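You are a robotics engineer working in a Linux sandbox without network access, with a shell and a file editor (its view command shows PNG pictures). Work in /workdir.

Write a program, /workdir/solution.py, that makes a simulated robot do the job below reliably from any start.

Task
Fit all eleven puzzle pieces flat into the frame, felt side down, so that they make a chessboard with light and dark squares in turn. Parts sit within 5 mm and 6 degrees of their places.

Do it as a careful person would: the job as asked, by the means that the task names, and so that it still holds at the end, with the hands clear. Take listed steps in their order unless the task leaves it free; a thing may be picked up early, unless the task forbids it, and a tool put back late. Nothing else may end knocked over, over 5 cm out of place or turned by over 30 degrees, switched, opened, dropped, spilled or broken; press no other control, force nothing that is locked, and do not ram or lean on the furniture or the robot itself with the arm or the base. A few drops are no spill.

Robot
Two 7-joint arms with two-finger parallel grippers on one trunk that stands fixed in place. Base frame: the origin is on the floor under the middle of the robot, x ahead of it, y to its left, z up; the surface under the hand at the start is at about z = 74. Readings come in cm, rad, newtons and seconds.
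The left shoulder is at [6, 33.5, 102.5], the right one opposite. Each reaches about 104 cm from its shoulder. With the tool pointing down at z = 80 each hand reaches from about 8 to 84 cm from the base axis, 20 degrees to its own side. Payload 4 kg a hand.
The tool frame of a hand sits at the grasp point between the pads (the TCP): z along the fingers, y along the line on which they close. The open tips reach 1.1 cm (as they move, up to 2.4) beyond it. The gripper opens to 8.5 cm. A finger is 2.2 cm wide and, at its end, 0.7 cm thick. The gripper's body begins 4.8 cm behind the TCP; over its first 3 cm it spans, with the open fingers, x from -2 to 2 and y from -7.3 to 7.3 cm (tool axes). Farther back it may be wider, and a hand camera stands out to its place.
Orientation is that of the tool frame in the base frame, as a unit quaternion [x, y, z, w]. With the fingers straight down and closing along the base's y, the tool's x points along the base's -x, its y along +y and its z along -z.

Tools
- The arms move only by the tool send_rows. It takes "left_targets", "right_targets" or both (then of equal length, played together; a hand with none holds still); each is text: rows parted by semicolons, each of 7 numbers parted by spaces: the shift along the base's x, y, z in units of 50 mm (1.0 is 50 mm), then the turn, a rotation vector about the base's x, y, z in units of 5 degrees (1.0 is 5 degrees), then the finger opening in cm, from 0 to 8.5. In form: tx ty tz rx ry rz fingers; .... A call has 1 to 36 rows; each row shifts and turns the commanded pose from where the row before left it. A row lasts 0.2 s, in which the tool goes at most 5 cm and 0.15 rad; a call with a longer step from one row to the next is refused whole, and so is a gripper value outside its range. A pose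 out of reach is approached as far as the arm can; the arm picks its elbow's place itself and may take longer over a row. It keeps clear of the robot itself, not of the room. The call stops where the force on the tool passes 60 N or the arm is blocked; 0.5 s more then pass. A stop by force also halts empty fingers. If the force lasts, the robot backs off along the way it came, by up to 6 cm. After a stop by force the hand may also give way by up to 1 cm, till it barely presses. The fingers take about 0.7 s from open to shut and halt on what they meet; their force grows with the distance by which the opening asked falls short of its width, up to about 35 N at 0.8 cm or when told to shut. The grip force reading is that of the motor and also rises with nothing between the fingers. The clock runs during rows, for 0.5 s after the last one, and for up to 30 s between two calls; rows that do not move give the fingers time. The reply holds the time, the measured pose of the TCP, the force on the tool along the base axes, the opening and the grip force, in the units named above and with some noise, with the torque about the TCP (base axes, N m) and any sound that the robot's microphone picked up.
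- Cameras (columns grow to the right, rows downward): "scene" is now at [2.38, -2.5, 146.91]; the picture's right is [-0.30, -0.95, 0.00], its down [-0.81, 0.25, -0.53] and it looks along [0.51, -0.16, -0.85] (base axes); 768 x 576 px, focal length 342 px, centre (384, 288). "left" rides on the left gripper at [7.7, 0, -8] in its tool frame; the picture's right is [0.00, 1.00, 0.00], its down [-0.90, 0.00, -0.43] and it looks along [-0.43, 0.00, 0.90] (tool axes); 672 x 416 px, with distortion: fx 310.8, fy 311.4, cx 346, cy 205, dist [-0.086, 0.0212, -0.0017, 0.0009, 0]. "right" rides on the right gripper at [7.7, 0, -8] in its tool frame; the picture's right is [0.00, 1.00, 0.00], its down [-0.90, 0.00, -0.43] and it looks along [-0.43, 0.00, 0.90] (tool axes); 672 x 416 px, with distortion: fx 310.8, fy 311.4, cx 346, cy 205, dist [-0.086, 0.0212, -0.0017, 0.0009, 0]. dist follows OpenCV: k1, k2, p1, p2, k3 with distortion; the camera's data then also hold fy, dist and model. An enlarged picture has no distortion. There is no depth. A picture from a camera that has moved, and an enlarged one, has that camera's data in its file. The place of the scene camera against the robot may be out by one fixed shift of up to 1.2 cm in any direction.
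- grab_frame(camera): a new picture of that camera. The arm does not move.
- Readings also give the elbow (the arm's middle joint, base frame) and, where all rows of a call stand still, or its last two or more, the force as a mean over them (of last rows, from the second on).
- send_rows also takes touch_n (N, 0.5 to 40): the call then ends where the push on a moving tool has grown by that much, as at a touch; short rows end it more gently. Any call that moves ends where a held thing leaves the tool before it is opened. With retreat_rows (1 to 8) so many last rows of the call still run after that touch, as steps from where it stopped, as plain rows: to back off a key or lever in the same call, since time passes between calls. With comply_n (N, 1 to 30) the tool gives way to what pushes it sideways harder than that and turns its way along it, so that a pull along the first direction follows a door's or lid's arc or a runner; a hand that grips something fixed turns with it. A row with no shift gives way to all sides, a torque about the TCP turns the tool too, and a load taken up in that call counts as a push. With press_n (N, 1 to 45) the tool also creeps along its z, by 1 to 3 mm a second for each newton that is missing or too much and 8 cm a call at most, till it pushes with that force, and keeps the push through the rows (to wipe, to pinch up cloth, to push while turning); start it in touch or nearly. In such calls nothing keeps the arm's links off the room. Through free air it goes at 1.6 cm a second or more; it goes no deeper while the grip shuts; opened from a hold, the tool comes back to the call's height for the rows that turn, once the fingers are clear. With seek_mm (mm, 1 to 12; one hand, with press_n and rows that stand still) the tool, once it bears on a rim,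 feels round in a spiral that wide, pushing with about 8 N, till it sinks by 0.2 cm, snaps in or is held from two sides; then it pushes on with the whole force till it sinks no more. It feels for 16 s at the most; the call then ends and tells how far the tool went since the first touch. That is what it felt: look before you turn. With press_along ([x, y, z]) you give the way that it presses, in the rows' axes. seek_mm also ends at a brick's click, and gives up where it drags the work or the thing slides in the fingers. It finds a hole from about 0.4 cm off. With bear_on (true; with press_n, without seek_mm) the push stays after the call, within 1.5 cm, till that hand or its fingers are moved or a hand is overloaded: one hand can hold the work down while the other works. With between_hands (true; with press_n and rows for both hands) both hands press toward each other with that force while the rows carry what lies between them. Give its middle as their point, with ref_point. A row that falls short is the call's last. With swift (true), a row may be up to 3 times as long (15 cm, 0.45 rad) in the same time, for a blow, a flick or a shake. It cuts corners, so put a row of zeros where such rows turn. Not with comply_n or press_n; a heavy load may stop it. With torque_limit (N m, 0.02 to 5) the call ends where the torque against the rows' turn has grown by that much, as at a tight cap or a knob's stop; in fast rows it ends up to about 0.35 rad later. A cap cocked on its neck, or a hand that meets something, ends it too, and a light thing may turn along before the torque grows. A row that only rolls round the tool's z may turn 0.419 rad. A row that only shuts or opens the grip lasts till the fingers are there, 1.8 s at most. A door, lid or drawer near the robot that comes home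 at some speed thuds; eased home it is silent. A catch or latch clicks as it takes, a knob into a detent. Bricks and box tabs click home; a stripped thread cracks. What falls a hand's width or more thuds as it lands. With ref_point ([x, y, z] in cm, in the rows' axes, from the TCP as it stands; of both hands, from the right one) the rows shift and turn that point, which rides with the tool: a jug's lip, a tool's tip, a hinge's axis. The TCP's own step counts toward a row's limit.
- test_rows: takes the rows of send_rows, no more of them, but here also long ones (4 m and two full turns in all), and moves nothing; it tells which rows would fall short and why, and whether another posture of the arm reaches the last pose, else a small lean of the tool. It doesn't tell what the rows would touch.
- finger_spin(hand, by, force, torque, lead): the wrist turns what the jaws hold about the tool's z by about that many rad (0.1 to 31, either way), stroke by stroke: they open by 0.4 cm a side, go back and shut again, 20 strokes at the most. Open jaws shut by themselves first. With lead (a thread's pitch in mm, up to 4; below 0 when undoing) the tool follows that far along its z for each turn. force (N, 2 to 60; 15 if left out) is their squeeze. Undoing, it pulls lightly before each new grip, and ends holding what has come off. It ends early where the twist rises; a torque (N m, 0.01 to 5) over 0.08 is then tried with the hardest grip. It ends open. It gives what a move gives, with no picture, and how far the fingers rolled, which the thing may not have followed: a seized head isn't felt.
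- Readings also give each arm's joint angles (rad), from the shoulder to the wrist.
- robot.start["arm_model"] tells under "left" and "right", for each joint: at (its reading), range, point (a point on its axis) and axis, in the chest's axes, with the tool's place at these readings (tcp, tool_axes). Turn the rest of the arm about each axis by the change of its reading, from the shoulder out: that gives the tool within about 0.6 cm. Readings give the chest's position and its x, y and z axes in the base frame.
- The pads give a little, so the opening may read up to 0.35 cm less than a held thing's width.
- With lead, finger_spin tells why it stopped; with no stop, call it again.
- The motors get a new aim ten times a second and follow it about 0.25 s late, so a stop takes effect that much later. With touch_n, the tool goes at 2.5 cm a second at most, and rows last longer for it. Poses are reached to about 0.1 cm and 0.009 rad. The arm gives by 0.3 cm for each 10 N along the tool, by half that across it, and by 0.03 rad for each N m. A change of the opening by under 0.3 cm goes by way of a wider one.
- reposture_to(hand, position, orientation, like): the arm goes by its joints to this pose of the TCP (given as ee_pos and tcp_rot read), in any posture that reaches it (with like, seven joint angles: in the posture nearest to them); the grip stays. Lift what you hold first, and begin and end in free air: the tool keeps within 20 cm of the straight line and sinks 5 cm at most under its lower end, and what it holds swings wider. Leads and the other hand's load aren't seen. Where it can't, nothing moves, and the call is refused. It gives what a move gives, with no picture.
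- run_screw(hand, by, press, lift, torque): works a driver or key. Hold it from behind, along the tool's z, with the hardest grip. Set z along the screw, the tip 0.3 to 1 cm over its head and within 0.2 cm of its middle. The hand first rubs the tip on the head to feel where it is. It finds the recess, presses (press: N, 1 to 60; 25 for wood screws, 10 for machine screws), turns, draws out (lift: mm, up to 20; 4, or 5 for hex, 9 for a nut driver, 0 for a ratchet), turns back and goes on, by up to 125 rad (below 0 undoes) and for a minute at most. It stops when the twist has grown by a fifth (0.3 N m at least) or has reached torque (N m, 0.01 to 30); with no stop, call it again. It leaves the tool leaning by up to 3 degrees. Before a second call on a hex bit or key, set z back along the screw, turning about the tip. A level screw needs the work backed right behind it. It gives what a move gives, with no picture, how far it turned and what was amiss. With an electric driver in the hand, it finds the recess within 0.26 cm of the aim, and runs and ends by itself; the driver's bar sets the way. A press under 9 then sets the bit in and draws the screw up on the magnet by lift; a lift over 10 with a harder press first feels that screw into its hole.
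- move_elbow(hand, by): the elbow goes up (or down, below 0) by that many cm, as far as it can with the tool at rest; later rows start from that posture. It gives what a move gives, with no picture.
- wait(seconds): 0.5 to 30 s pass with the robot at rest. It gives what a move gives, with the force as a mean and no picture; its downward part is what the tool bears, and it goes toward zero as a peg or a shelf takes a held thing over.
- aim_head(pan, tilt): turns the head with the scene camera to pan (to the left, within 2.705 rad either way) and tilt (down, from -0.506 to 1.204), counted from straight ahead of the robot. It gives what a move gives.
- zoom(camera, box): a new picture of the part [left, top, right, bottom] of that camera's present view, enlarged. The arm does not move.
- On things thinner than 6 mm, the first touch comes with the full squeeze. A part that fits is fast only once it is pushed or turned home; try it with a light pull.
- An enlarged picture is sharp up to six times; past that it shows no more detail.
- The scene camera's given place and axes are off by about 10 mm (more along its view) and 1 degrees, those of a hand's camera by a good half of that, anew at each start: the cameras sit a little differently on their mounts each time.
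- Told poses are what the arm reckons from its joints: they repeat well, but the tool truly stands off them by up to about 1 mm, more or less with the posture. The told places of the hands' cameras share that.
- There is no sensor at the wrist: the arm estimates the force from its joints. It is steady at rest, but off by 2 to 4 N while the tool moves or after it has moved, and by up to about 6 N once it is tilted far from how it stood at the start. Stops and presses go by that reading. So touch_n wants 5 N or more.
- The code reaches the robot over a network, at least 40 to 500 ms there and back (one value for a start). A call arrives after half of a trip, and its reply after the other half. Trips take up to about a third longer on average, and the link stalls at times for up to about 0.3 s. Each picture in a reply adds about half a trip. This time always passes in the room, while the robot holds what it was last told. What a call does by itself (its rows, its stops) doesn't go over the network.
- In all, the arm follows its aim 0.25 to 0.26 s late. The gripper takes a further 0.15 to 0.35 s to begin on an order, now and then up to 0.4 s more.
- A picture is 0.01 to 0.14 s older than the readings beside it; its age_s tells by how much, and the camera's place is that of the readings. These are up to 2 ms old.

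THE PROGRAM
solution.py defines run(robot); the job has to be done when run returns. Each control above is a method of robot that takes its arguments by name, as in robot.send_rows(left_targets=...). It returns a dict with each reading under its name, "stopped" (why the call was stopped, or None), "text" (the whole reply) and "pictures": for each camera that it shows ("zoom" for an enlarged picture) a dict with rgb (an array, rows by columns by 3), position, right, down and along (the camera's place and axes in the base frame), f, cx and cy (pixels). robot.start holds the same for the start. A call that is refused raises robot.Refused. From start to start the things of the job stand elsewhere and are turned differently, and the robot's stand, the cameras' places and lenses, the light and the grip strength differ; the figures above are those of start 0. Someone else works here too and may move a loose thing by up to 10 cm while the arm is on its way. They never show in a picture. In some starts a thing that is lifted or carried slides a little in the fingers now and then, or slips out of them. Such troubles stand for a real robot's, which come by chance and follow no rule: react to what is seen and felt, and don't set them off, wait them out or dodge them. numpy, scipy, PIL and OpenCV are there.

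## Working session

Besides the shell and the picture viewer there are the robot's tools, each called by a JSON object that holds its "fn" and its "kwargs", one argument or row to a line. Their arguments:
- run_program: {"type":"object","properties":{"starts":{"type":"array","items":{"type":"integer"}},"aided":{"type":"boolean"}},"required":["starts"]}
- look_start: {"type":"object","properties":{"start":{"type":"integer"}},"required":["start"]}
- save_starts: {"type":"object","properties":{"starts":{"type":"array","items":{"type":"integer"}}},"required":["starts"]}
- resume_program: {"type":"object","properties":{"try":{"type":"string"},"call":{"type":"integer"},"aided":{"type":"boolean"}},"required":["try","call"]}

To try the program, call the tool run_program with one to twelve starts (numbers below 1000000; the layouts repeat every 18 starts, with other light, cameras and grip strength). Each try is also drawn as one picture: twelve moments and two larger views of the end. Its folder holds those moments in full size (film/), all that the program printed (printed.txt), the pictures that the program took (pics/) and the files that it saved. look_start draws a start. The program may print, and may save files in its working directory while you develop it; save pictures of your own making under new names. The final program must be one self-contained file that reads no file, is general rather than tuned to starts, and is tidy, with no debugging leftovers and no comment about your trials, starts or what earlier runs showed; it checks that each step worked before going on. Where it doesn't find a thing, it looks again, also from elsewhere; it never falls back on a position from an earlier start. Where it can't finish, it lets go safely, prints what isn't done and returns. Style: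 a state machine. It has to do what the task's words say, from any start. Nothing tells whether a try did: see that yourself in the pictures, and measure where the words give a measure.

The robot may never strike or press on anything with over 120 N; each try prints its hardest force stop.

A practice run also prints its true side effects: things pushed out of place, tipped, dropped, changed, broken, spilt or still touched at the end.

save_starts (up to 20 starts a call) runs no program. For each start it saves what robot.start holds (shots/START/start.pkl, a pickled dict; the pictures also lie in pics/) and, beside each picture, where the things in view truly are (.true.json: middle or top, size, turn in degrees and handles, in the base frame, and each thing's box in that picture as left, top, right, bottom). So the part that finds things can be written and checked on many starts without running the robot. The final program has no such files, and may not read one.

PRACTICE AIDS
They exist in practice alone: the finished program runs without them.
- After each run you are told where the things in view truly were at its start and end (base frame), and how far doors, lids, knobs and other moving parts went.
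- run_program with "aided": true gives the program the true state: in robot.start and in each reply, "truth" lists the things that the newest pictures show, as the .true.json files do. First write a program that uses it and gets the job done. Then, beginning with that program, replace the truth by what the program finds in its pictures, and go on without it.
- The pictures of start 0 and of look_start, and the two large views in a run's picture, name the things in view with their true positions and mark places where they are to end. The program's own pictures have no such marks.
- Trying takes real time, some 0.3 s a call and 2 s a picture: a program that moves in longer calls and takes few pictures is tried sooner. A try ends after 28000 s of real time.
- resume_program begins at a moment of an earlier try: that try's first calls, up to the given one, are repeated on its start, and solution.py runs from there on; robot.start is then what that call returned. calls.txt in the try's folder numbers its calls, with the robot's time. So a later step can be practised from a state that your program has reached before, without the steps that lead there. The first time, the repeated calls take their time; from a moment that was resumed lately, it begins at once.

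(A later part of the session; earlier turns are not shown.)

```bash
cd /workdir; cat src/d_world.py src/e_plan.py
```

```text
# -------------------------------------------------------------------------------- the table

FRAME_EDGES = frame_edges()
FRAME_BOX = np.array([[(-FRAME_OUT, -FRAME_OUT, 0), (FRAME_OUT, FRAME_OUT, RIM)]])
MAP_STEP, MAP_MIDDLE, MAP_COUNT = 0.25, np.array([55.0, -8.0]), 290
TALL = 60.0


def box_corners(box, margin=0.0):
    return np.array(list(product(*zip(box[0] - margin, box[1] + margin))))


def map_index(points):
    """Column and row of the maps under each point."""
    return np.clip(np.rint((points[..., :2] - MAP_MIDDLE) / MAP_STEP) + MAP_COUNT, 0, 2 * MAP_COUNT).astype(np.int32)


def map_values(image, points):
    index = map_index(points)
    return image[index[..., 1], index[..., 0]]


def widened(image, margin):
    size = 2 * int(round(margin / MAP_STEP)) + 1
    return cv2.dilate(image, cv2.getStructuringElement(cv2.MORPH_ELLIPSE, (size, size)))


class World:
    """What is known of the table: the frame, the pieces and whatever else stands there."""

    def __init__(self):
        self.puzzle = Puzzle()
        self.shapes = self.puzzle.shapes
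        self.table, self.frame = TABLE_Z, None
        self.loose = {}                 # poses in the base frame
        self.seated = {}                # poses in the puzzle frame
        self.in_doubt = False           # a picture has gone against what is known of the board
        self.clutter = np.zeros((2 * MAP_COUNT + 1,) * 2, np.float32)
        self.table_top = self.clutter > 0

    def poses(self):
        return {**self.loose, **{index: self.frame @ pose for index, pose in self.seated.items()}}

    def solids(self, without=None):
        return [(pose, self.shapes[index].boxes) for index, pose in self.poses().items() if index != without]

    def missing(self):
        return [index for index in range(len(self.shapes)) if index not in self.poses()]

    def over_frame(self, point, margin=0.0):
        return abs(place(np.linalg.inv(self.frame), point[None])[0, :2]).max() < FRAME_OUT + margin

    # Room to move.

    def map_clutter(self, view):
        """Heights of unknown things, from their outlines in a picture of the head camera."""
        grid = square_grid(MAP_MIDDLE, self.table, MAP_COUNT, MAP_STEP)
        known = view.table.astype(np.uint8)
        for pose, boxes in [(self.frame, FRAME_BOX), *self.solids()]:
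            for box in boxes:
                cv2.fillConvexPoly(known, cv2.convexHull(view.project(place(pose, box_corners(box, 0.9))).astype(np.int32)), 1)
        known = cv2.morphologyEx(known, cv2.MORPH_CLOSE, np.ones((5, 5), np.uint8))
        self.table_top = view.sample(table_outline(view), grid) > 0.5
        standing = distance_transform_edt(self.table_top) * MAP_STEP > 1.5
        self.clutter[:] = 0
        heights = (0, 1, 2, 3, 4, 5, 6, 8, 10, 14, 20, TALL)
        for low, high in zip(heights, heights[1:]):
            standing &= view.sample(known, grid + low * UP) < 0.5
            self.clutter[standing] = high
        points = grid[self.table_top][:, :2].astype(np.float32)
        yaw = wrap(cv2.minAreaRect(points)[2] * DEG, 90 * DEG)
        ahead = np.array([np.cos(yaw), np.sin(yaw)])
        self.clutter[grid[..., :2] @ ahead > (points @ ahead).max()] = TALL        # a wall may stand behind the table

    def relief(self, without=None):
        """A map of heights over the table."""
        relief = np.zeros_like(self.clutter)
        for half, height in ((FRAME_OUT, RIM), (FRAME_IN, FLOOR)):
            corners = place(self.frame, half * np.array([(1, 1, 0), (-1, 1, 0), (-1, -1, 0), (1, -1, 0)]))
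            cv2.fillConvexPoly(relief, map_index(corners), height)
        cubes = [place(pose, box_corners(box)) for pose, boxes in self.solids(without) for box in boxes]
        for corners in sorted(cubes, key=lambda corners: corners[:, 2].max()):
            cv2.fillConvexPoly(relief, cv2.convexHull(map_index(corners)), corners[:, 2].max() - self.table)
        return np.maximum(relief, self.clutter)

    def room(self, relief, points):
        """The least height of each set of points over the relief."""
        return np.min(points[..., 2] - self.table - map_values(relief, points), axis=-1)

    def free_spots(self, without):
        """Places on the table with room for a piece and the fingers round it, and how much room."""
        taken = (self.relief(without) > 0) | widened((~self.table_top).astype(np.uint8), 3.0).astype(bool)
        room = distance_transform_edt(~taken)[::12, ::12] * MAP_STEP
        spots = square_grid(MAP_MIDDLE, self.table + THICK, MAP_COUNT, MAP_STEP)[::12, ::12]
        return spots[room > 6], room[room > 6]

    # Measuring.

    def find_frame(self, view, middle, radius, solids=()):
        """Search a view for the frame, and keep the quarter turn that is nearest to the known one."""
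        score, guess = match_frame(view, middle, self.table, radius, solids)
        fit, check = (fit_pose(view, guess, FRAME_EDGES, freedom, (1.0, 0.5, 0.3), solids) for freedom in (FLAT, LEVEL))
        if score < 0.25 or check.support < 0.4:
            return False
        known = 0.0 if self.frame is None else yaw_of(self.frame)
        self.frame = flat_pose(*fit.pose[:2, 3], self.table, known + wrap(yaw_of(fit.pose) - known, 90 * DEG))
        return True

    def see_board(self, view, solids=()):
        """Measure the frame and the pieces in it; gives the frame's pose as this view has it."""
        solids = [*solids, *((pose, self.shapes[index].boxes) for index, pose in self.loose.items())]
        rim = FRAME_EDGES[~hidden(place(self.frame, FRAME_EDGES[:, :3]), view.eye, self.solids())]
        pieces = [moved_edges(pose, self.shapes[index].light_edges) for index, pose in self.seated.items()]
        whole = fit_pose(view, self.frame, np.concatenate([rim, *pieces]), ON_TABLE, (0.7, 0.3, 0.1), solids)
        frame = fit_pose(view, whole.pose, rim, NEARBY, (0.2, 0.1), solids)
        if min(whole.support, frame.support) < 0.5:
            self.in_doubt = True
            return None
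        for index, pose in self.seated.items():
            fit = fit_pose(view, frame.pose @ pose, self.shapes[index].light_edges, NEARBY, solids=solids)
            if fit.support > 0.6:
                self.seated[index] = flattened(between(frame.pose, fit.pose), SEAT)
            elif view.sees(place(frame.pose @ pose, self.shapes[index].tops), solids).all():
                self.in_doubt = True
        self.frame = flattened(frame.pose, self.table)
        return frame.pose

    def see_piece(self, view, index, guess, freedom, solids=()):
        """The pose of a piece near a guess, or None where the picture does not bear it out."""
        shape = self.shapes[index]
        fit = fit_pose(view, guess, shape.light_edges, freedom, (0.7, 0.4, 0.2, 0.1), solids)
        return fit if fit.support > 0.6 and len(fit.marks.points) >= 18 else None

    def explained(self, view, without):
        """How well the other pieces, lying where they are known to, account for each pixel of a view."""
        cubes = [(place(pose, box_corners(box)), light) for index, pose in self.poses().items() if index != without
                 for box, light in zip(self.shapes[index].boxes, self.shapes[index].light)]
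        colours = np.zeros(view.light.shape, np.uint8)
        for corners, light in sorted(cubes, key=lambda cube: -np.linalg.norm(cube[0].mean(0) - view.eye)):
            pixels = view.project(corners)
            if abs(pixels).max() < 3000:
                cv2.fillConvexPoly(colours, cv2.convexHull(pixels.astype(np.int32)), 1 + int(light))
        return ramp(np.choose(colours, (0, view.dark, view.light)), 0.5, 1)

    def find_on_table(self, view, index, point, radius, freedom=FLAT, rises=(0.0,)):
        """Search a view for a piece that lies flat on the table, or seems to lie higher by one of the rises."""
        shape, explained = self.shapes[index], self.explained(view, index)
        planes = [flat_pose(*point[:2], self.table + THICK + rise) for rise in rises]
        score, guess = max((match_shapes(view, [shape], plane, radius, explained)[0] for plane in planes),
                           key=lambda match: match[0])
        fit = fit_pose(view, guess, shape.edges, freedom, (0.6, 0.3, 0.1))
        shown = view.sees(place(fit.pose, shape.tops))
        return fit if shown.sum() >= 4 and score > np.where(shown, 0.65, -0.3).sum() and fit.support > 0.7 else None

    def find_anyhow(self, view, index, point, radius):
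        """Search a view for a piece that may lie on other things or lean on them."""
        shape, explained = self.shapes[index], self.explained(view, index)
        flat = self.find_on_table(view, index, point, radius)
        if flat and self.room(widened(self.relief(index), 0.25), place(flat.pose, shape.corners)) > -0.3:
            return flat.pose
        level = flat_pose(*point[:2], self.table + SEAT + THICK / 2)
        middle = match_shapes(view, [shape], level, radius, explained)[0][1][:3, 3]
        down = (middle - view.eye) / (view.eye[2] - middle[2])
        fits = [flat]
        for depth, slope, way in [*product((-0.9, 0.9), [0], [0]), *product((-0.4, 0.7), (20, 38), range(0, 360, 45))]:
            turn = slope * DEG * np.array([np.cos(way * DEG), np.sin(way * DEG), 0])
            guess = match_shapes(view, [shape], twist(np.r_[middle + depth * down, turn]), 3.0, explained)[0][1]
            fits.append(self.see_piece(view, index, guess, ANY_WAY))
        fits = [fit for fit in fits if fit and self.believable(view, index, fit.pose, explained)]
        if not fits:
            return None
        best = max(fits, key=lambda fit: (fit.support + 0.1 * (fit is flat)) * np.sum(fit.marks.kinds != DARK_SIDE))
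        return best.pose

    def believable(self, view, index, pose, explained):
        """Whether a pose shows each square in its colour, is more than known pieces, and lies inside nothing."""
        shape = self.shapes[index]
        shown = view.sees(place(pose, shape.tops))
        patches = place(pose, shape.tops[:, None] + square_grid((0, 0), 0, 2, 0.35).reshape(-1, 3))
        light, dark, known = (view.sample(image * view.not_table, patches).mean(1) for image in (view.light, view.dark, explained))
        inside = self.room(self.relief(index) * (self.clutter == 0), place(pose, shape.tops - THICK / 2 * UP)) < 0
        return shown.sum() >= 4 and np.where(shape.light, light, dark)[shown].min() > 0.45 and known[shown].mean() < 0.8 and not inside

    def sort_pieces(self, sightings):
        """Tell which piece lies at which spot on the table, given each spot with a view of it."""
        self.loose = {index: pose for index, pose in self.loose.items() if self.over_frame(pose[:3, 3], 2.0)}
        wanted = self.missing()
        if not wanted or not sightings:
            return
        shapes = [self.shapes[index] for index in wanted]
        matches = [match_shapes(view, shapes, flat_pose(*spot), 3.0) for spot, view in sightings]
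        scores = np.array([[score for score, _ in row] for row in matches])
        for row, column in zip(*linear_sum_assignment(-scores)):
            (_, view), (score, guess), shape = sightings[row], matches[row][column], shapes[column]
            if score > 0.65 * len(shape.cells) and fit_pose(view, guess, shape.edges, LEVEL).support > 0.6:
                self.loose[wanted[column]] = flattened(fit_pose(view, guess, shape.edges, FLAT).pose, self.table + THICK)

    def rise(self, index, pose):
        """How far the highest square of a piece stands over the finished board, for a pose in the frame."""
        return place(pose, self.shapes[index].tops)[:, 2].max() - SEAT

    def over_place(self, index, pose, reach=0.35, turn=4 * DEG):
        x, y, yaw = self.puzzle.offset(index, pose)
        return np.hypot(x, y) < reach and abs(yaw) < turn

    def nearly_home(self, index):
        """Whether a loose piece lies flat beside its place, or stands just proud of it."""
        pose = between(self.frame, self.loose[index])
        rise = self.rise(index, pose)
        return rise < 0.45 and self.over_place(index, pose, 1.2, 15 * DEG) or rise < 1.4 and self.over_place(index, pose)

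    def on_table(self, pose):
        return abs(pose[2, 3] - self.table - THICK) < 0.15 and slope_of(pose) < 2 * DEG

    def forget(self, index):
        self.loose.pop(index, None)
        self.seated.pop(index, None)

    def file(self, index, pose):
        """Enter a piece as seated or as loose, given its pose in the frame."""
        self.forget(index)
        if self.over_place(index, pose) and self.rise(index, pose) < 0.45:
            self.seated[index] = flattened(pose, SEAT)
        else:
            self.loose[index] = self.frame @ pose


# ---------------------------------------------------------------------------------- planning

Move = namedtuple("Move", "index arm number grip spot")     # without a spot, the piece goes into the frame

OPEN_BY, RELEASE_BY = 1.6, 0.8      # how much wider than the piece the fingers stand before and after a grip
HOVER = 4.5                         # over the grip, for the last look
CARRY = SEAT + THICK + 0.9          # top of a carried piece over the table
TIP_ROOM = 0.12                     # between the fingertips and what lies in the frame
NEW_GRIP = 4.0                      # the cost of setting a piece down to grip it anew
CALIBRATION_VIEWS = ((22, 0, 0), (15, -75, 18), (15, 0, -14), (15, 0, 7), (15, 75, 0))    # distance, yaw, lean


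def roomy_hand(grip):
    return hand_points(grip.width, grip.width + OPEN_BY)


class Planner:
    """Chooses the next piece, its arm and its grip, and the ways of the hands."""

    def __init__(self, world, arms):
        self.world, self.arms, self.puzzle = world, arms, world.puzzle
        self.failures = Counter()       # by piece, arm and grip
        self.tried_for_calibration = set()
        self.hands = [np.array([place(grip.tool, roomy_hand(grip)) for grip in shape.grips], np.float32)
                      for shape in world.shapes]
        self.rests = [self._rests(index) for index in range(len(world.shapes))]
        self.fitting = [self._fitting(index) for index in range(len(world.shapes))]

    def _rests(self, index):
        """For each grip, how far short of its seat the piece stays for fingers over each other piece and the rim."""
        shape, count = self.world.shapes[index], len(self.world.shapes)
        owners = np.full((16, 16), count)
        for (column, row), owner in self.puzzle.owner.items():
            owners[column + 4, row + 4] = owner
        tops = np.r_[np.full(count, SEAT), RIM]
        rests = np.zeros((len(shape.grips), count + 1), np.float32)
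        for rest, grip in zip(rests, shape.grips):
            points = place(self.puzzle.slots[index] @ grip.tool,
                           np.concatenate([finger_points(grip.width + extra) for extra in (0, RELEASE_BY)]))
            points = (points[points[:, 2] < SEAT + TIP_ROOM, None] + list(product((-0.2, 0.2), (-0.2, 0.2), (0,)))).reshape(-1, 3)
            under = owners[tuple(square_of(points).T + 4)]
            np.maximum.at(rest, under, tops[under] + TIP_ROOM - points[:, 2])
        rests[:, index] = 0
        return rests

    def _fitting(self, index):
        """The cost of fitting a piece in with each grip, for each set of pieces that lie in the frame."""
        drops = self.rests[index][None, :, -1]
        for rest in self.rests[index].T[:-1]:
            drops = np.concatenate([drops, np.maximum(drops, rest)])
        sets = np.arange(len(drops))
        closed = np.array([(self.puzzle.WALL in near) | (sets & sum(1 << k for k in near if k >= 0) > 0)
                           for near in (self.puzzle.neighbours(index, side) for side in SIDES)], np.float32)
        walls = closed[:2] + closed[2:]
        company = (0.7 * (walls == 2) + 0.5 * (walls == 0)).sum(0)
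        open_sides = 4 - closed.sum(0)
        return (company[:, None] + drops * (3 + open_sides[:, None]) + 25 * np.maximum(drops - 1, 0)).astype(np.float32)

    def drop(self, move):
        return self.rests[move.index][move.number, [*self.world.seated, -1]].max()

    def grip_costs(self, index, arm):
        grips = self.world.shapes[index].grips
        return np.array([grip.cost + 3 * self.failures[index, arm.side, tuple(grip.tool[:3, 0].round(1))] for grip in grips])

    def note_failure(self, move):
        self.failures[move.index, move.arm.side, tuple(move.grip.tool[:3, 0].round(1))] += 1

    def pick_costs(self, index):
        """For each arm, the cost of each grip on a piece where it lies."""
        world, pose = self.world, self.world.loose[index]
        relief, points = world.relief(index), place(pose, self.hands[index])
        crowding = (NO_WAY * (world.room(widened(relief, 0.25), points) < 0.1)
                    + 2.0 * (world.room(widened(relief, 1.25), points) < 0.1))
        crowding += NO_WAY * (world.room(relief, place(pose, world.shapes[index].tops)) < -0.6)      # it lies under another
        tools = pose @ world.shapes[index].tools
        return {arm: crowding + self.grip_costs(index, arm) + np.maximum(arm.strain(tools), arm.strain(raised(tools, HOVER)))
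                for arm in self.arms}

    def place_costs(self, index, frame):
        """For each arm, the cost of reaching a piece's place in the frame with each grip."""
        tools = frame @ self.puzzle.slots[index] @ self.world.shapes[index].tools
        return {arm: np.maximum(arm.strain(tools), arm.strain(raised(tools, HOVER))) for arm in self.arms}

    def order(self, costs):
        """For each piece, the least cost of the whole rest of the job if it comes next."""
        least = {index: (self.fitting[index] + np.float32(cost)).min(1).tolist() for index, cost in costs.items()}
        done = sum(1 << index for index in self.world.seated)
        rest = {}

        def total(present, index):
            after = present | 1 << index
            if after not in rest:
                rest[after] = min((total(after, other) for other in least if not after >> other & 1), default=0.0)
            return least[index][present] + rest[after]

        return {index: total(done, index) for index in least}

    def options(self, frame, picks):
        """The cost of each piece's grips for each arm, taken at once or after a new grip, and the best order."""
        direct, later = {}, {}
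        for index, pick in picks.items():
            reach = self.place_costs(index, frame)
            first = NEW_GRIP + min(cost.min() for cost in pick.values())
            direct[index] = np.array([pick[arm] + reach[arm] for arm in self.arms])
            later[index] = np.array([first + self.grip_costs(index, arm) + reach[arm] for arm in self.arms])
        return direct, later, self.order({index: np.minimum(direct[index], later[index]).min(0) for index in picks})

    def choose_turn(self):
        """Turn the board in the frame to the quarter that is easiest to build."""
        picks = {index: self.pick_costs(index) for index in self.world.loose}
        frames = [self.world.frame @ flat_pose(0, 0, 0, k * 90 * DEG) for k in range(4)]
        self.world.frame = min(frames, key=lambda frame: min(self.options(frame, picks)[2].values()))

    def moves(self, among, favourite=None):
        """The moves that could come next for some of the pieces, the best first."""
        world = self.world
        picks = {index: self.pick_costs(index) for index in world.loose}
        direct, later, totals = self.options(world.frame, picks)
        done = sum(1 << index for index in world.seated)
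        for index in sorted(among, key=lambda index: totals[index] - 1.0 * (index == favourite)):
            at_once, anew = direct[index] + self.fitting[index][done], later[index] + self.fitting[index][done]
            side, number = np.unravel_index(at_once.argmin(), at_once.shape)
            staged = self.stage(index, picks[index], anew) if anew.min() < at_once.min() else None
            if staged:
                yield staged
            if at_once.min() < NO_WAY:
                yield Move(index, self.arms[side], number, world.shapes[index].grips[number], None)

    def spots(self, index, near):
        """Poses on the free parts of the table, and the cost of each for a piece that comes from nearby."""
        spots, room = self.world.free_spots(index)
        yaws = Rotation.from_rotvec(np.outer(np.arange(0, 360, 20) * DEG, UP)).as_matrix()
        costs = 2 * (1 - ramp(room, 6, 10)) + 0.03 * np.linalg.norm(spots - near[:3, 3], axis=1)
        return make_pose(np.tile(yaws, (len(spots), 1, 1)), np.repeat(spots, len(yaws), axis=0)), np.repeat(costs, len(yaws))

    def nearest_spot(self, move, pose):
        """Where to put a held piece that cannot go into the frame."""
        poses, costs = self.spots(move.index, pose)
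        costs = costs + move.arm.strain(poses @ move.grip.tool) + abs(wrap(yaw_of(poses) - yaw_of(pose)))
        return poses[costs.argmin()] if len(poses) else flattened(pose, self.world.table + THICK)

    def stage(self, index, picks, finals):
        """The move to a free spot from which the best final grip can be taken."""
        shape = self.world.shapes[index]
        side, final = np.unravel_index(finals.argmin(), finals.shape)
        poses, costs = self.spots(index, self.world.loose[index])
        if finals.min() >= NO_WAY or not len(poses):
            return None
        costs = costs + 2 * self.arms[side].strain(poses @ shape.tools[final])
        best = NO_WAY, None
        for arm in self.arms:
            for number in np.argsort(picks[arm])[:40:3]:
                totals = picks[arm][number] + costs + arm.strain(poses @ shape.tools[number])
                if totals.min() < best[0]:
                    best = totals.min(), Move(index, arm, number, shape.grips[number], poses[totals.argmin()])
        return best[1]

    def route(self, arm, start, goal, points, without=None):
        """The easiest way for a hand, and the points that ride with it, over everything on the table."""
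        relief = widened(self.world.relief(without), 1.5)
        best = NO_WAY, None
        for way_round, swing in product((0, -1, 1), (0, 0.5, 1)):
            turn = wrap(yaw_of(goal) - yaw_of(start)) + 2 * np.pi * way_round
            path = glide(start, goal, turn, swing)
            lift = max(0.7 - self.world.room(relief, place(path, points)).min(), 0)
            path = raised(path, lift)
            cost = (arm.strain(path[1:]).max() + NO_WAY * (abs(np.diff(arm.posture(path)[2])).max() > 1.5 or lift > 25)
                    + 0.5 * lift + 0.3 * abs(turn) + 0.5 * swing)
            if without is not None:
                cost += 5 * (1 - map_values(self.world.table_top, path[:, :3, 3]).min())
            if cost < best[0]:
                best = cost, path
        return best[1]

    def easiest(self, tools, costs):
        """The arm and the number of the tool pose, out of several, that are least trouble."""
        totals = np.array([costs + arm.strain(tools) + 0.2 * abs(wrap(yaw_of(tools) - yaw_of(arm.tool)))
                           + 0.02 * np.linalg.norm(tools[:, :3, 3] - arm.tool[:3, 3], axis=1) for arm in self.arms])
        side, number = np.unravel_index(totals.argmin(), totals.shape)
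        return self.arms[side], number

    def blocked(self, tools, points, margin=1.5):
        return NO_WAY * (self.world.room(widened(self.world.relief(), margin), place(tools, points)) < 1)

    def best_view(self, point, distance, avoid=None):
        """How to look straight down on a point, with another heading than a given tool pose."""
        tools = np.array([viewpoint(point, distance, yaw * DEG, lean * DEG)
                          for yaw, lean in product(range(0, 360, 30), (25, 12, 0, 37))])
        costs = self.blocked(tools, hand_points(WIDE_OPEN)) + 2 * abs(tools[:, 2, 0] - np.sin(25 * DEG))
        if avoid is not None:
            costs += 4 * (abs(wrap(yaw_of(tools) - yaw_of(avoid))) < 70 * DEG)
        arm, number = self.easiest(tools, costs)
        return arm, tools[number]

    def best_touch(self, index, pose):
        """The arm, tool pose and opening that put the corners of the fingertips on two high squares of a piece."""
        tops = place(pose, self.world.shapes[index].tops)
        tools, openings, costs = [], [], []
        for (first, second), lean in product(permutations(tops, 2), np.array([10, 20, 32]) * DEG):
            x, y, _ = second - first
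            opening, top = np.hypot(x, y) - 0.7, max(first[2], second[2])
            if opening < 5.5:
                axes = tool_axes(np.arctan2(x, -y), lean)
                middle = np.r_[(first + second)[:2] / 2, top]
                tools.append(make_pose(axes, middle + axes @ (PAD, 0, -tip_reach(opening))))
                openings.append(opening)
                costs.append(2 * lean - 0.3 * opening - 3 * top + 0.5 * np.linalg.norm(middle - tops.mean(0)))
        arm, number = self.easiest(np.array(tools), costs + self.blocked(np.array(tools), body_points()))
        return arm, tools[number], openings[number]

    def nudged(self, index, pose):
        """Where to draw a piece: toward its place if it lies in the frame, else toward open table."""
        world = self.world
        goal = world.frame @ self.puzzle.slots[index]
        if not world.over_frame(pose[:3, 3], -1.0):
            poses, costs = self.spots(index, pose)
            goal = flat_pose(*poses[costs.argmin(), :3, 3], yaw_of(pose)) if len(poses) else pose
        shift, turn = (goal[:3, 3] - pose[:3, 3]) * (1, 1, 0), wrap(yaw_of(goal) - yaw_of(pose))
        shift *= min(1, 2.0 / (np.linalg.norm(shift) + 1e-6))
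        return flat_pose(*(pose[:3, 3] + shift), np.clip(turn, -20 * DEG, 20 * DEG)) @ flat_pose(*-pose[:3, 3]) @ pose

    def calibration_views(self, arm):
        """The piece that an arm can look at most easily from several sides, and the tool poses for it."""
        views, costs = {}, {}
        for index, pose in self.world.loose.items():
            x, y, _ = pose[:3, 3] - arm.shoulder
            views[index] = np.array([viewpoint(pose[:3, 3], distance, np.arctan2(y, x) + yaw * DEG, lean * DEG)
                                     for distance, yaw, lean in CALIBRATION_VIEWS])
            costs[index] = (np.max(arm.strain(views[index]) + self.blocked(views[index], hand_points(WIDE_OPEN), 3.0))
                            + 0.02 * abs(np.hypot(x, y) - 48) + 20 * (index in self.tried_for_calibration))
        index = min(costs, key=costs.get)
        return index, views[index]
```

```bash
cd /workdir; cat src/b_vision.py; cat dev/tail.py dev/shift.py dev/drop.py dev/lib.py dev/brief.sh
```

```text
# ----------------------------------------------------------------------------------- vision

Fit = namedtuple("Fit", "pose support spread marks")
Marks = namedtuple("Marks", "points kinds pixels normals")

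# How far a fit may stray from its first guess: x, y, z and the turns about them.
NEARBY = np.array([0.1, 0.1, 0.005, 0.02 * DEG, 0.02 * DEG, 1.5 * DEG])
FLAT = np.array([2, 2, 0.005, 0.02 * DEG, 0.02 * DEG, 20 * DEG])
ON_TABLE = np.array([1, 1, 0.1, 0.25 * DEG, 0.25 * DEG, 10 * DEG])
GRIPPED = np.array([0.15, 0.15, 0.06, 0.6 * DEG, 0.6 * DEG, 1.5 * DEG])
SLIDING = np.array([0.5, 0.12, 0.5, 0.7 * DEG, 10 * DEG, 1.2 * DEG])    # between pads that close along y
RESTING = np.array([2, 2, 0.4, 3 * DEG, 3 * DEG, 20 * DEG])
LEVEL = np.array([2, 2, 1.0, 0.4 * DEG, 0.4 * DEG, 20 * DEG])
ANY_WAY = np.array([2, 2, 1.0, 10 * DEG, 10 * DEG, 20 * DEG])


class View:
    """A picture without distortion, with the solids that hide parts of it."""

    def __init__(self, picture, mount=np.eye(4), solids=()):
        axes = np.column_stack([picture["right"], picture["down"], picture["along"]])
        self.told = make_pose(Rotation.from_matrix(axes).as_matrix(), picture["position"])
        self.pose = self.told @ mount
        self.eye = self.pose[:3, 3]
        self.focal = picture["f"]
        self.centre = np.array([picture["cx"], picture["cy"]]) - 0.5
        self.solids = list(solids)
        self.rgb = np.asarray(picture["rgb"], np.float32)
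        self.size = np.array(self.rgb.shape[1::-1])
        # Colours count against the table's own, so that shade and colour cast drop out.
        red, self.green, blue = cv2.split(cv2.GaussianBlur(self.rgb, (0, 0), 0.8) + 4)
        tones = np.log([red / self.green, self.green / blue, self.green])
        greenish = (tones[0] < -0.08) & (tones[1] > 0.04)
        usual = np.median(tones[:, greenish], axis=1) if greenish.sum() > 3000 else (-0.21, 0.21, np.median(tones[2]))
        self.warmth, yellowness, brightness = tones - np.reshape(usual, (3, 1, 1))
        self.layers = np.dstack([self.rgb, self.warmth]).astype(np.float32)
        self.not_table = ramp(self.warmth, 0.07, 0.19)
        self.table = (self.warmth < 0.11) & (self.green > blue)
        self.light = ramp(yellowness - 0.85 * self.warmth + 0.1 * brightness, -0.35, -0.19)
        self.dark = (1 - self.light) * (1 - 0.6 * ramp(self.warmth + 0.3 * brightness, 0.45, 0.65))

    def to_pixels(self, local):
        return local[..., :2] / np.maximum(local[..., 2:], 1e-3) * self.focal + self.centre

    def project(self, points):
        return self.to_pixels((points - self.eye) @ self.pose[:3, :3])

    def on_plane(self, pixels, z):
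        rays = np.c_[(pixels - self.centre) / self.focal, np.ones(len(pixels))] @ self.pose[:3, :3].T
        return self.eye + rays * (z - self.eye[2]) / np.minimum(rays[:, 2:], -0.05)

    def sees(self, points, solids=(), border=3):
        pixels = self.project(points)
        inside = np.all((pixels > border) & (pixels < self.size - 1 - border), axis=1)
        return inside & ~hidden(points, self.eye, [*self.solids, *solids])

    def sample(self, image, points, outside=0.0):
        """An image's values where a grid of points in space appears in it."""
        return cv2.remap(np.asarray(image, np.float32), self.project(points).astype(np.float32), None,
                         cv2.INTER_LINEAR, borderValue=outside)


def square_grid(middle, z, count, step):
    """Points on a level square, indexed [y, x], with count steps to each side of the middle."""
    x, y = np.meshgrid(*(c + step * np.arange(-count, count + 1) for c in middle[:2]))
    return np.dstack([x, y, np.full_like(x, z)])


def turned(image, yaw):
    """A square map in axes that are turned by yaw about its middle."""
    middle = (len(image) - 1) / 2
    return cv2.warpAffine(image, cv2.getRotationMatrix2D((middle, middle), yaw / DEG, 1), image.shape[::-1])


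def find_marks(view, pose, edges, reach):
    """Seek each model edge in the picture, at most reach away from where the pose puts it."""
    points, normals, kinds = place(pose, edges[:, :3]), edges[:, 3:6] @ pose[:3, :3].T, edges[:, 6].astype(int)
    pixels = view.project(points)
    tangents = view.project(points + 0.1 * np.cross(pose[:3, 2], normals)) - pixels
    across = unit(tangents[:, ::-1] * (1, -1))
    scale = np.sum(across * (view.project(points + 0.1 * normals) - pixels), axis=1) / 0.1
    across *= np.sign(scale)[:, None]
    limit = np.maximum(reach * abs(scale), 1.5)
    on_rim = kinds[:, None] == RIM_SIDE
    wall = on_rim * np.maximum(np.sum(across * (view.project(points - RIM * UP) - pixels), axis=1, keepdims=True), 0)
    steps = np.arange(-np.ceil(limit.max()) - 3, np.ceil(limit.max() + wall.max()) + 3.1, 0.5)
    lines = pixels[:, None] + across[:, None] * steps[:, None]
    profile = np.mean([cv2.remap(view.layers, (lines + k * tangents[:, None]).astype(np.float32), None, cv2.INTER_LINEAR,
                                 borderMode=cv2.BORDER_REPLICATE) for k in (-1.2, -0.6, 0, 0.6, 1.2)], axis=0)
    fall = -2 * gaussian_filter1d(profile[..., :3], 2.0, axis=1, order=1)
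    weights = np.array([(0.7, 0.7, -0.4), (0.9, 0.6, -0.5), (0, 0, 0), (1, -1, 0)])
    strength = np.where(kinds[:, None] == DARK_SIDE, np.linalg.norm(fall, axis=2) * 0.7,
                        np.einsum("nsc,nc->ns", fall, weights[kinds]))
    # Where the rim's outer wall shows, both its top and its foot must be there, and then the table.
    foot, beyond = (np.minimum(np.arange(len(steps)) + np.rint(2 * wall).astype(int) + more, len(steps) - 1) for more in (0, 6))
    strength = np.sqrt(np.maximum(strength, 0) * np.maximum(np.take_along_axis(strength, foot, 1), 0))
    peaks = np.zeros_like(strength)
    peaks[:, 1:-1] = strength[:, 1:-1] * (strength[:, 1:-1] >= np.maximum(strength[:, :-2], strength[:, 2:]))
    peaks *= ~on_rim | (np.take_along_axis(profile[..., 3], beyond, 1) < 0.2)
    nearness = np.maximum(1 - 0.5 * (steps / limit[:, None]) ** 2, 0) * (abs(steps) <= limit[:, None])
    best, rows = np.clip((peaks * nearness).argmax(1), 1, len(steps) - 2), np.arange(len(edges))
    before, peak, after = (strength[rows, best + k] for k in (-1, 0, 1))
    offset = steps[best] + 0.25 * (before - after) / np.minimum(before - 2 * peak + after, -1e-6)
    needed = np.array([5.0, 5.0, 3.0, 2.0])[kinds]
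    found = (peaks * nearness)[rows, best] > needed
    return Marks(edges[found, :3], kinds[found], (pixels + across * offset[:, None])[found], across[found])


def mark_errors(view, in_camera, marks):
    """How far each mark lies off its edge, in cm at the thing, and what is normal for that."""
    local = place(in_camera, marks.points)
    size = local[:, 2] / view.focal
    return np.sum((view.to_pixels(local) - marks.pixels) * marks.normals, axis=1) * size, np.hypot(0.02, 0.3 * size)


def visible_edges(view, pose, edges, solids):
    """The edges that stand out in a view: those between squares and those on the outline."""
    points, kinds = place(pose, edges[:, :3]), edges[:, 6]
    facing = np.sum(unit(view.eye - points) * (edges[:, 3:6] @ pose[:3, :3].T), axis=1)
    clear = (kinds == BETWEEN) | (kinds == RIM_SIDE) | (facing < 0)
    return edges[clear & view.sees(points, solids)]


def fit_pose(view, guess, edges, freedom, reaches=(0.5, 0.2, 0.1), solids=()):
    """Move a thing's pose until its edges lie on those of the picture.

    The result tells which share of the visible edges bears the pose out, and how sure it is.
    """
    pose, support, spread = guess, 0.0, freedom
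    marks = Marks(np.zeros((0, 3)), np.zeros(0), np.zeros((0, 2)), np.zeros((0, 2)))
    for reach in reaches:
        shown = visible_edges(view, pose, edges, solids)
        marks = find_marks(view, pose, shown, reach) if len(shown) >= 10 else marks
        if len(shown) < 10 or len(marks.points) < 8:
            return Fit(guess, 0.0, freedom, marks)
        for _ in range(6):
            in_camera = between(view.pose, pose)
            errors, noise = mark_errors(view, in_camera, marks)
            local = place(in_camera, marks.points)
            push = np.c_[marks.normals, -np.sum(marks.normals * local[:, :2], axis=1) / local[:, 2]] @ in_camera[:3, :3]
            jacobian = np.c_[push, np.cross(marks.points, push)]
            weights = 1 / (1 + (errors / np.maximum(reach / 3, 1.5 * noise)) ** 2) ** 2 / noise ** 2 / 2
            information = jacobian.T @ (weights[:, None] * jacobian) + np.diag(freedom ** -2.0)
            slope = jacobian.T @ (weights * errors) + untwist(between(guess, pose)) / freedom ** 2
            pose = pose @ twist(-np.linalg.solve(information, slope))
        good = abs(errors) < 2.2 * noise
        support = np.sum(marks.kinds[good] != DARK_SIDE) / max(np.sum(shown[:, 6] != DARK_SIDE), 5)
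        spread = np.sqrt(np.diag(np.linalg.inv(information)))
    return Fit(pose, support, spread, Marks(*(part[good] for part in marks)))


def match_shapes(view, shapes, plane, radius, explained=None):
    """For each shape, the score and the pose of its best match with its top in the plane, near its origin.

    Every square that the picture bears out counts for the match, unless known things explain it,
    and every other counts against it.
    """
    step = 0.2
    inner = int(radius / step)
    count = int(np.hypot(inner, inner) + 5.5 / step)
    grid = place(plane, square_grid((0, 0), 0, count, step))
    solid = np.min([view.sample(view.not_table, grid - depth * plane[:3, 2], 1.0) for depth in (0, 0.5, 1.0, 1.5)], axis=0)
    seen = view.sees(grid.reshape(-1, 3), border=0).reshape(solid.shape)
    taken = 0 if explained is None else view.sample(explained, grid)
    maps = [np.where(seen, 2 * solid * view.sample(share, grid) - 1 - taken, -0.3).astype(np.float32)
            for share in (view.dark, view.light)]
    quarter_turns = [[np.rint(place(flat_pose(0, 0, 0, k * 90 * DEG), shape.tops)[:, :2] / step).astype(int)
                      for k in range(4)] for shape in shapes]
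    best = [(-np.inf, None)] * len(shapes)
    for yaw in np.arange(0, 90, 3) * DEG:
        means = [cv2.blur(turned(image, yaw), (9, 9)) for image in maps]
        for index, shape in enumerate(shapes):
            for k, cells in enumerate(quarter_turns[index]):
                scores = sum(means[int(is_light)][y - inner:y + inner + 1, x - inner:x + inner + 1]
                             for (x, y), is_light in zip(cells + count, shape.light))
                _, score, _, at = cv2.minMaxLoc(scores)
                if score > best[index][0]:
                    x, y = step * (np.array(at) - inner)
                    best[index] = score, plane @ flat_pose(0, 0, 0, yaw) @ flat_pose(x, y, 0, k * 90 * DEG)
    return best


def match_frame(view, middle, z, radius, solids=()):
    """Score and pose of the best match for a red square rim with the table round it."""
    step = 0.4
    half = int((FRAME_OUT + 1.4) / step)
    grid = square_grid(middle, z + RIM, int(radius / step) + half, step)
    seen = view.sees(grid.reshape(-1, 3), solids, 0).reshape(grid.shape[:2])
    red = (seen * view.sample(2 * ramp(view.warmth, 0.3, 0.6) - 1, grid)).astype(np.float32)
    green = (seen * (2 * np.maximum(*(view.sample(view.table, grid - down * UP) for down in (0, RIM))) - 1)).astype(np.float32)
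    out = abs(square_grid((0, 0), 0, half, step)[..., :2]).max(2)
    rim, ring = (out > FRAME_IN) & (out < FRAME_OUT), out > FRAME_OUT
    best = -np.inf, None
    for yaw in np.arange(0, 90, 3) * DEG:
        scores = sum(cv2.matchTemplate(turned(image, yaw), (mask / mask.sum() / 2).astype(np.float32), cv2.TM_CCORR)
                     for image, mask in ((red, rim), (green, ring)))
        _, score, _, at = cv2.minMaxLoc(scores)
        if score > best[0]:
            x, y = step * (np.array(at) - (len(scores) - 1) / 2)
            best = score, flat_pose(*middle[:2], z, yaw) @ flat_pose(x, y, 0)
    return best


def table_outline(view):
    """The table's top in a picture of the head camera, as a mask."""
    table = cv2.morphologyEx(view.table.astype(np.uint8), cv2.MORPH_OPEN, np.ones((5, 5), np.uint8))
    count, labels, stats, _ = cv2.connectedComponentsWithStats(table)
    mask = np.zeros(table.shape, np.uint8)
    if count > 1:
        areas = stats[1:, cv2.CC_STAT_AREA]
        large = np.isin(labels, 1 + np.flatnonzero(areas > 0.15 * areas.max()))
        cv2.fillConvexPoly(mask, cv2.convexHull(cv2.findNonZero(large.astype(np.uint8))), 1)
    return mask


def light_spots(view, z):
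    """Places on the table with about as much light wood as a piece shows."""
    step = 0.4
    grid = square_grid((55, -8), z, int(72 / step), step)
    table = view.table.astype(np.float32)
    brightness = cv2.blur(view.green * table, (61, 61)) / np.maximum(cv2.blur(table, (61, 61)), 1e-3)
    on_table = cv2.erode(table_outline(view), np.ones((5, 5), np.uint8)) > 0
    wood = (view.green > 1.2 * brightness) & (view.warmth > np.where(view.green > 215, 0.15, 0.3))    # glare pales it
    light = view.sample(on_table & wood, grid) > 0.5
    count, labels = cv2.connectedComponents(cv2.dilate(light.astype(np.uint8), np.ones((5, 5), np.uint8)))
    spots = [grid[light & (labels == label)] for label in range(1, count)]
    return [spot.mean(0) for spot in spots if 2.5 < len(spot) * step ** 2 < 90]


def box_round(view, points, margin, least=0.0):
    """The part of a view, in its own proportions, that holds the points."""
    pixels = view.project(points)
    low, high = pixels.min(0) - margin, pixels.max(0) + margin
    half = view.size / 2 * np.clip(np.max((high - low) / view.size), least, 1)
    middle = np.clip((low + high) / 2, half, view.size - half)
    return [int(round(value)) for value in (*(middle - half), *(middle + half))]


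def solve_mount(sightings, table):
    """How a hand's camera sits on its mount, from fits of one piece in views from several sides.

    Gives the correction to the camera's told pose, the piece's pose and the worst disagreement.
    """
    first = flattened(sightings[0][1].pose, table + THICK)
    view_noise = np.array([0.03, 0.03, 0.03, 0.12 * DEG, 0.12 * DEG, 0.12 * DEG])
    priors = np.r_[0.6, 0.6, 1.2, [0.7 * DEG] * 3, 3, 3, 0.02, 0.3, np.tile(view_noise, len(sightings))]

    def residuals(values):
        mount, piece = twist(values[:6] * priors[:6]), first @ flat_pose(*(values[6:10] * priors[6:10]))
        parts = [values]
        for (view, fit), noise in zip(sightings, values[10:].reshape(-1, 6)):
            errors, normal = mark_errors(view, between(view.told @ mount @ twist(noise * view_noise), piece), fit.marks)
            parts.append(errors / normal / 1.5)
        return np.concatenate(parts)

    values = least_squares(residuals, np.zeros(len(priors))).x
    found = values * priors
    return twist(found[:6]), first @ flat_pose(*found[6:10]), abs(values[10:]).max()


def solve_head_mount(view, anchors):
    """How the head camera sits on its mount, from things that both it and a hand's camera have placed."""
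    priors = np.r_[1.2, 1.2, 2.0, [1.0 * DEG] * 3]
    corners = np.array(list(product((-3, 3), (-3, 3), (0,))))
    pixels = view.project(np.concatenate([place(seen, corners) for seen, _ in anchors]))
    points = np.concatenate([place(measured, corners) for _, measured in anchors])

    def residuals(values):
        local = place(np.linalg.inv(view.told @ twist(values * priors)), points)
        return np.r_[values, (view.to_pixels(local) - pixels).ravel()]

    return twist(least_squares(residuals, np.zeros(6), loss="cauchy", f_scale=2).x * priors)




# ===== development logging (not part of the final program) =====
import pickle as _pk, time as _time, traceback as _tb
np.set_printoptions(precision=2, suppress=True, linewidth=220)
_LOG = []
_F = []
def _log(*a):
    _F.append(' '.join(str(x) for x in a))
class _Rec:
    def __init__(s, robot):
        s._r = robot; s.start = robot.start; s.Refused = robot.Refused; s.truth = robot.start.get('truth'); s.n = 0; s.last = robot.start
        _LOG.append(('start', {}, robot.start))
    def __getattr__(s, name):
        def call(**k):
            s.n += 1
            try:
                r = getattr(s._r, name)(**k)
            except s.Refused as e:
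                _log('   !! refused', s.n, name, e); _LOG.append((name, k, 'REFUSED ' + str(e))); raise
            q = dict(r)
            q['pictures'] = {c: {**p, 'rgb': cv2.imencode('.png', np.asarray(p['rgb']))[1].tobytes()} for c, p in (r.get('pictures') or {}).items()}
            _LOG.append((name, k, q))
            if r.get('truth'): s.truth = r['truth']
            if 'left_ee_pos' in r: s.last = r
            extra = [l for l in r['text'].split('\n') if l.strip() and not l.startswith(('left_', 'right_', 'chest', 'head', 'clock')) and 'joints allow' not in l]
            if name == 'test_rows':
                if 'fall short' in r['text']: _log('   !! test', s.n, r['text'][:260])
            elif name in ('send_rows', 'reposture_to') and (r['stopped'] or extra):
                side = 'left' if 'left_targets' in k or k.get('hand') == 'left' else 'right'
                _log('   #', s.n, name, 'z%.2f' % r[side + '_ee_pos'][2], 'F', r[side + '_contact_force'], 'g', r[side + '_grip_width'], str(r['stopped'])[:110], str(extra)[:200] if not r['stopped'] else str([e for e in extra if 'sound' in e.lower() or 'hear' in e.lower()]))
            return r
        return call
def _ps(p):
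    return '(%.2f %.2f %.2f y%.1f s%.1f)' % (*p[:3, 3], yaw_of(p) / DEG, slope_of(p) / DEG)
def _off(w, i, p):
    o = w.puzzle.offset(i, p); return '[%+.2f %+.2f %+.1fd z%+.2f s%.1f]' % (o[0], o[1], o[2] / DEG, p[2, 3] - SEAT, slope_of(p) / DEG)
def _wrap(cls, name, after):
    f = getattr(cls, name)
    def g(self, *a, **k):
        r = f(self, *a, **k); after(self, r, *a, **k); return r
    setattr(cls, name, g)
def _truth(job, i):
    ts = [t for t in (job.robot.truth or []) if t['name'] == 'puzzle piece']
    p = job.world.poses().get(i)
    if not ts or p is None: return ''
    t = min(ts, key=lambda t: np.linalg.norm(np.array(t['centre'][:2]) - p[:2, 3]))
    return 'truth %s y%s t%s' % (t['centre'], t['yaw'], t['tilt'])
_T0 = _time.time()
def _state(name):
    f = getattr(Job, name)
    def g(self):
        n0 = self.robot.n
        r = f(self); w = self.world; x = ''
        if name == 'plan' and r is State.APPROACH:
            m = self.move; x = 'piece %d %s w%.1f lean%.0f depth%.2f drop%.2f spot %s at %s' % (m.index, m.arm.side, m.grip.width, m.grip.lean / DEG, m.grip.depth, self.planner.drop(m), m.spot is not None and _ps(m.spot), _ps(w.loose[m.index]))
        elif name in ('approach', 'search', 'sweep', 'set_down') and self.index in w.poses(): x = _ps(w.poses()[self.index]) + ' ' + _truth(self, self.index)
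        elif name == 'survey': x = 'frame %s missing %s' % (_ps(w.frame), w.missing())
        elif name == 'calibrate': x = 'table %.3f ' % w.table + ' '.join(str(untwist(a.mount) * [1, 1, 1, 57.3, 57.3, 57.3]) for a in self.arms)
        elif name == 'find_frame': x = _ps(w.frame) + ' head ' + str(untwist(self.head_mount) * [1, 1, 1, 57.3, 57.3, 57.3])
        elif name in ('verify', 'inspect'): x = ' '.join('%d:%+.2f,%+.2f,%+.1f' % (i, *(w.puzzle.offset(i, p) * [1, 1, 57.3])) for i, p in w.seated.items()) + ' ' + _truth(self, self.index)
        if name in ('approach', 'carry'):
            a = self.arm; x += ' q %s model %s' % (np.array(self.robot.last[a.side + '_joint angles']), np.array(a.posture(a.tool)))
        if r is State.NUDGE: x = 'piece %d' % self.index
        if name == 'grasp': x = 'width %.2f' % self.arm.width
        _log('%s->%s calls %d-%d t%.0f r%.0f' % (name.upper(), r.name, n0 + 1, self.robot.n, self.robot.last['clock'], _time.time() - _T0), x)
        return r
    setattr(Job, name, g)
for _s in State:
    if _s is not State.DONE: _state(_s.name.lower())
_wrap(Job, 'see_both', lambda j, r: _log('   both', j.robot.n, r is not None and _off(j.world, j.index, r), 'inhand', untwist(j.move.grip.tool @ j.held) * [1, 1, 1, 57.3, 57.3, 57.3], 'board', j.board is not None and _ps(j.board)))
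_wrap(World, 'file', lambda w, r, i, p: _log('   file', i, _off(w, i, p), i in w.seated))
_wrap(Puzzle, 'best_pose', lambda z, r, i, seated, alone=False: _log('   best', 'alone' if alone else 'all', z.offset(i, r[0]) * [1, 1, 57.3], 'gap %.3f' % r[1]))
_wrap(Planner, 'nudged', lambda z, r, i, p: _log('   nudged', i, _off(z.world, i, between(z.world.frame, p)), '->', _off(z.world, i, between(z.world.frame, r))))
_SNAP = []
_look = Arm.look
def _looking(a):
    v = _look(a); j = _JOB[0]; w = j.world
    _SNAP.append(dict(n=a.robot.n, side=a.side, mount=a.mount, tool=a.tool, solids=v.solids, table=w.table, frame=w.frame, loose=dict(w.loose), seated=dict(w.seated), index=j.index, held=j.held, gripped=j.gripped, last_seen=j.last_seen, grip=j.move and tuple(j.move.grip)))
    return v
Arm.look = _looking
_JOB = []
_sm = solve_mount
def solve_mount(s, t):
    r = _sm(s, t); _log('   mount', len(s), untwist(r[0]) * [1, 1, 1, 57.3, 57.3, 57.3], _ps(r[1]), 'worst %.1f' % r[2]); return r
def run(robot):
    try:
        _JOB.append(Job(_Rec(robot))); _JOB[0].run()
    except Exception:
        _log(_tb.format_exc()); print(_tb.format_exc()[-500:])
    finally:
        open('dev_log.txt', 'w').write('\n'.join(_F) + '\n')
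        _pk.dump(_LOG, open('dev_log.pkl', 'wb')); _pk.dump((_SNAP, _JOB[0].world.clutter.astype(np.float16), _JOB[0].world.table_top), open('dev_snap.pkl', 'wb'))


# ===== development: corrupt what the program knows, as if things had been moved =====
_done = set()
def _once(key, cond):
    if key in _done or not cond: return False
    _done.add(key); _log('!! CORRUPT', key); return True
_carry, _plan = Job.carry, Job.plan
def _shifted(p, x, y, a): return flat_pose(p[0, 3] + x, p[1, 3] + y, p[2, 3], yaw_of(p) + a * DEG)
def _carry2(j):
    w = j.world; n = len(w.seated)
    for k, d in ((0, (-6, 7, 4)), (3, (2.0, 0.1, 0)), (5, (-7, -7, -20)), (7, (0.3, -3.9, 0)), (9, (1, 1, 3))):
        if _once(('frame', k, d), n == k and j.move.spot is None): w.frame = w.frame @ flat_pose(d[0], d[1], 0, d[2] * DEG)
    return _carry(j)
def _plan2(j):
    w = j.world; n = len(w.seated)
    if _once('forget', n == 2): w.loose.pop(max(w.loose, key=lambda i: w.loose[i][1, 3]))
    if _once('far', n == 6):
        for i in w.loose: w.loose[i] = _shifted(w.loose[i], 0, 19 if w.loose[i][1, 3] > -8 else 0, 40) if w.loose[i][1, 3] > -8 else w.loose[i]
    return _plan(j)
Job.carry, Job.plan = _carry2, _plan2


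# ===== development: deliberate drops, to practise the recovery =====
_carry = Job.carry
_dropped = set()
def _dropping(self):
    w, arm = self.world, self.arm
    if self.move.spot is not None or self.index in _dropped: return _carry(self)
    _dropped.add(self.index)
    rng = np.random.default_rng(int(abs(self.robot.start['left_ee_pos'][0]) * 100 + self.robot.start['pictures']['scene']['rgb'][::50, ::50].sum()) + self.index)
    kind = ('loose', 'rim', 'slot', 'board', 'slot', 'rim', 'board', 'slot', 'board', 'slot', 'slot')[len(_dropped) - 1]
    for _ in range(12):
        g = self.goal(); yaw = yaw_of(g) + rng.uniform(-40, 40) * DEG; z = g[2, 3]; tilt = rng.uniform(-15, 15) * DEG
        if kind == 'loose':
            others = sorted(w.loose.values(), key=lambda p: np.linalg.norm(p[:2, 3] - arm.tool[:2, 3]))
            xy = others[rng.integers(3)][:2, 3] + rng.uniform(-2.5, 2.5, 2); yaw = yaw_of(arm.tool @ self.held) + rng.uniform(-40, 40) * DEG
        elif kind == 'rim':
            n = np.array(SIDES[rng.integers(4)]); xy = place(w.frame, np.r_[n * rng.uniform(7, 11) + n[::-1] * rng.uniform(-8, 8), 0][None])[0, :2]
        elif kind == 'board':
            xy = place(w.frame, np.r_[rng.uniform(-6, 6, 2), 0][None])[0, :2]
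        else:
            a = rng.uniform(0, 6.28); xy = g[:2, 3] + rng.uniform(0.2, 0.8) * np.array([np.cos(a), np.sin(a)]); yaw = yaw_of(g) + rng.uniform(-4, 4) * DEG; tilt = 0; z -= 0.3
        tool = self.tool_for(flat_pose(*xy, z + 4 * abs(np.sin(tilt)), yaw)) @ twist([0, 0, 0, 0, tilt, 0])
        if arm.strain(tool) < 50 and self.go(arm, tool, self.load(), 2.5, self.index): break
        if not arm.holds(self.move.grip): return State.SLIPPED
    _log('DROP', kind, self.index, _off(w, self.index, between(w.frame, arm.tool @ self.held)))
    arm.set_fingers(self.move.grip.width + 0.5); arm.set_fingers(self.move.grip.width - 1.3)
    return State.SLIPPED
Job.carry = _dropping
import glob,pickle,json,time,sys
exec(''.join(open(f).read() for f in sorted(glob.glob('/workdir/src/[a-y]_*.py'))))
np.set_printoptions(precision=3,suppress=True,linewidth=200)
def draw(view,fits,scale=1):
    im=cv2.resize(view.rgb[...,::-1].astype(np.uint8),None,fx=scale,fy=scale,interpolation=cv2.INTER_CUBIC)
    for pose,edges,marks in fits:
        for p in view.project(place(pose,edges[:,:3])): cv2.circle(im,tuple(np.rint((p+.5)*scale-.5).astype(int)),1,(0,0,255),-1)
        for p in marks.pixels: cv2.circle(im,tuple(np.rint((p+.5)*scale-.5).astype(int)),1,(0,255,0),-1)
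    return im
def load_log(run):
    L=pickle.load(open(f'/workdir/runs/{run}/dev_log.pkl','rb'))
    for name,k,r in L[1:]:
        if isinstance(r,dict):
            for p in r['pictures'].values(): p['rgb']=cv2.imdecode(np.frombuffer(p['rgb'],np.uint8),cv2.IMREAD_UNCHANGED)
    return L
def hand_view(L,n,mount=np.eye(4)):
    side=L[n][1]['camera']
    r=next(x[2] for x in L[n::-1] if isinstance(x[2],dict) and side+'_ee_pos' in x[2] and (x[0]=='start' or side+'_targets' in x[1] or x[1].get('hand')==side))
    tool=make_pose(Rotation.from_quat(r[side+'_tcp_rot']).as_matrix(),r[side+'_ee_pos'])
    v=View(L[n][2]['pictures']['zoom'],mount,[hand_boxes(tool,r[side+'_grip_width'])]); v.tool=tool
    return v
def sheet(ims,path,cols=2):
    h,w=ims[0].shape[:2]; ims=[cv2.resize(i,(w,h)) for i in ims]
    ims=ims+[np.zeros_like(ims[0])]*(-len(ims)%cols)
    cv2.imwrite(path,np.vstack([np.hstack(ims[i:i+cols]) for i in range(0,len(ims),cols)]))
def mnt(v): return twist(np.array(v)*[1,1,1,DEG,DEG,DEG])
def zooms(L,a=0,b=10**6): return [n for n,x in enumerate(L) if a<=n<=b and x[0]=='zoom' and x[1]['camera']!='scene']
def load_snap(run):
    S,clutter,top=pickle.load(open(f'/workdir/runs/{run}/dev_snap.pkl','rb'))
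    return {s['n']:s for s in S},clutter.astype(np.float32),top
def restore(W,L,s):
    W.table,W.frame,W.loose,W.seated=s['table'],s['frame'],dict(s['loose']),dict(s['seated'])
    v=View(L[s['n']][2]['pictures']['zoom'],s['mount'],s['solids']); v.tool=s['tool']; return v
def overlay(v,items,scale=2,gain=1.3):
    im=cv2.resize(np.clip(v.rgb[...,::-1]*gain,0,255).astype(np.uint8),None,fx=scale,fy=scale,interpolation=cv2.INTER_CUBIC)
    for pts,col in items:
        px=pts if pts.shape[1]==2 else v.project(pts)
        for p in px:
            if abs(p).max()<5000: cv2.circle(im,tuple(np.rint((p+.5)*scale-.5).astype(int)),1,col,-1)
    return im
#!/bin/bash
# unusual events of runs
for r in "$@"; do echo "== $r"; grep -E "DROP|SEARCH->|APPROACH->(PLAN|SEARCH)|GRASP->S|INSERT->[^R]|ALIGN->[^I]|CARRY->S[^E]|SET_DOWN->|VERIFY->[^P]|False|NUDGE|nudged|!!|#|SWEEP|SURVEY->|CALIBRATE->|Trace|Error|INSPECT" /workdir/runs/$r/dev_log.txt | grep -v "^PLAN->APPROACH" | sed -E 's/ q \[.*//; s/the force on the tool changed.*/touch/; s/the held thing left.*/left/; s/calls //; s/ t[0-9]+ r[0-9]+//; s/^(INSPECT->\S+ \S+).*/\1/; s/ +/ /g' | grep -v "g 0.0 stopped" | cut -c1-140; done
```

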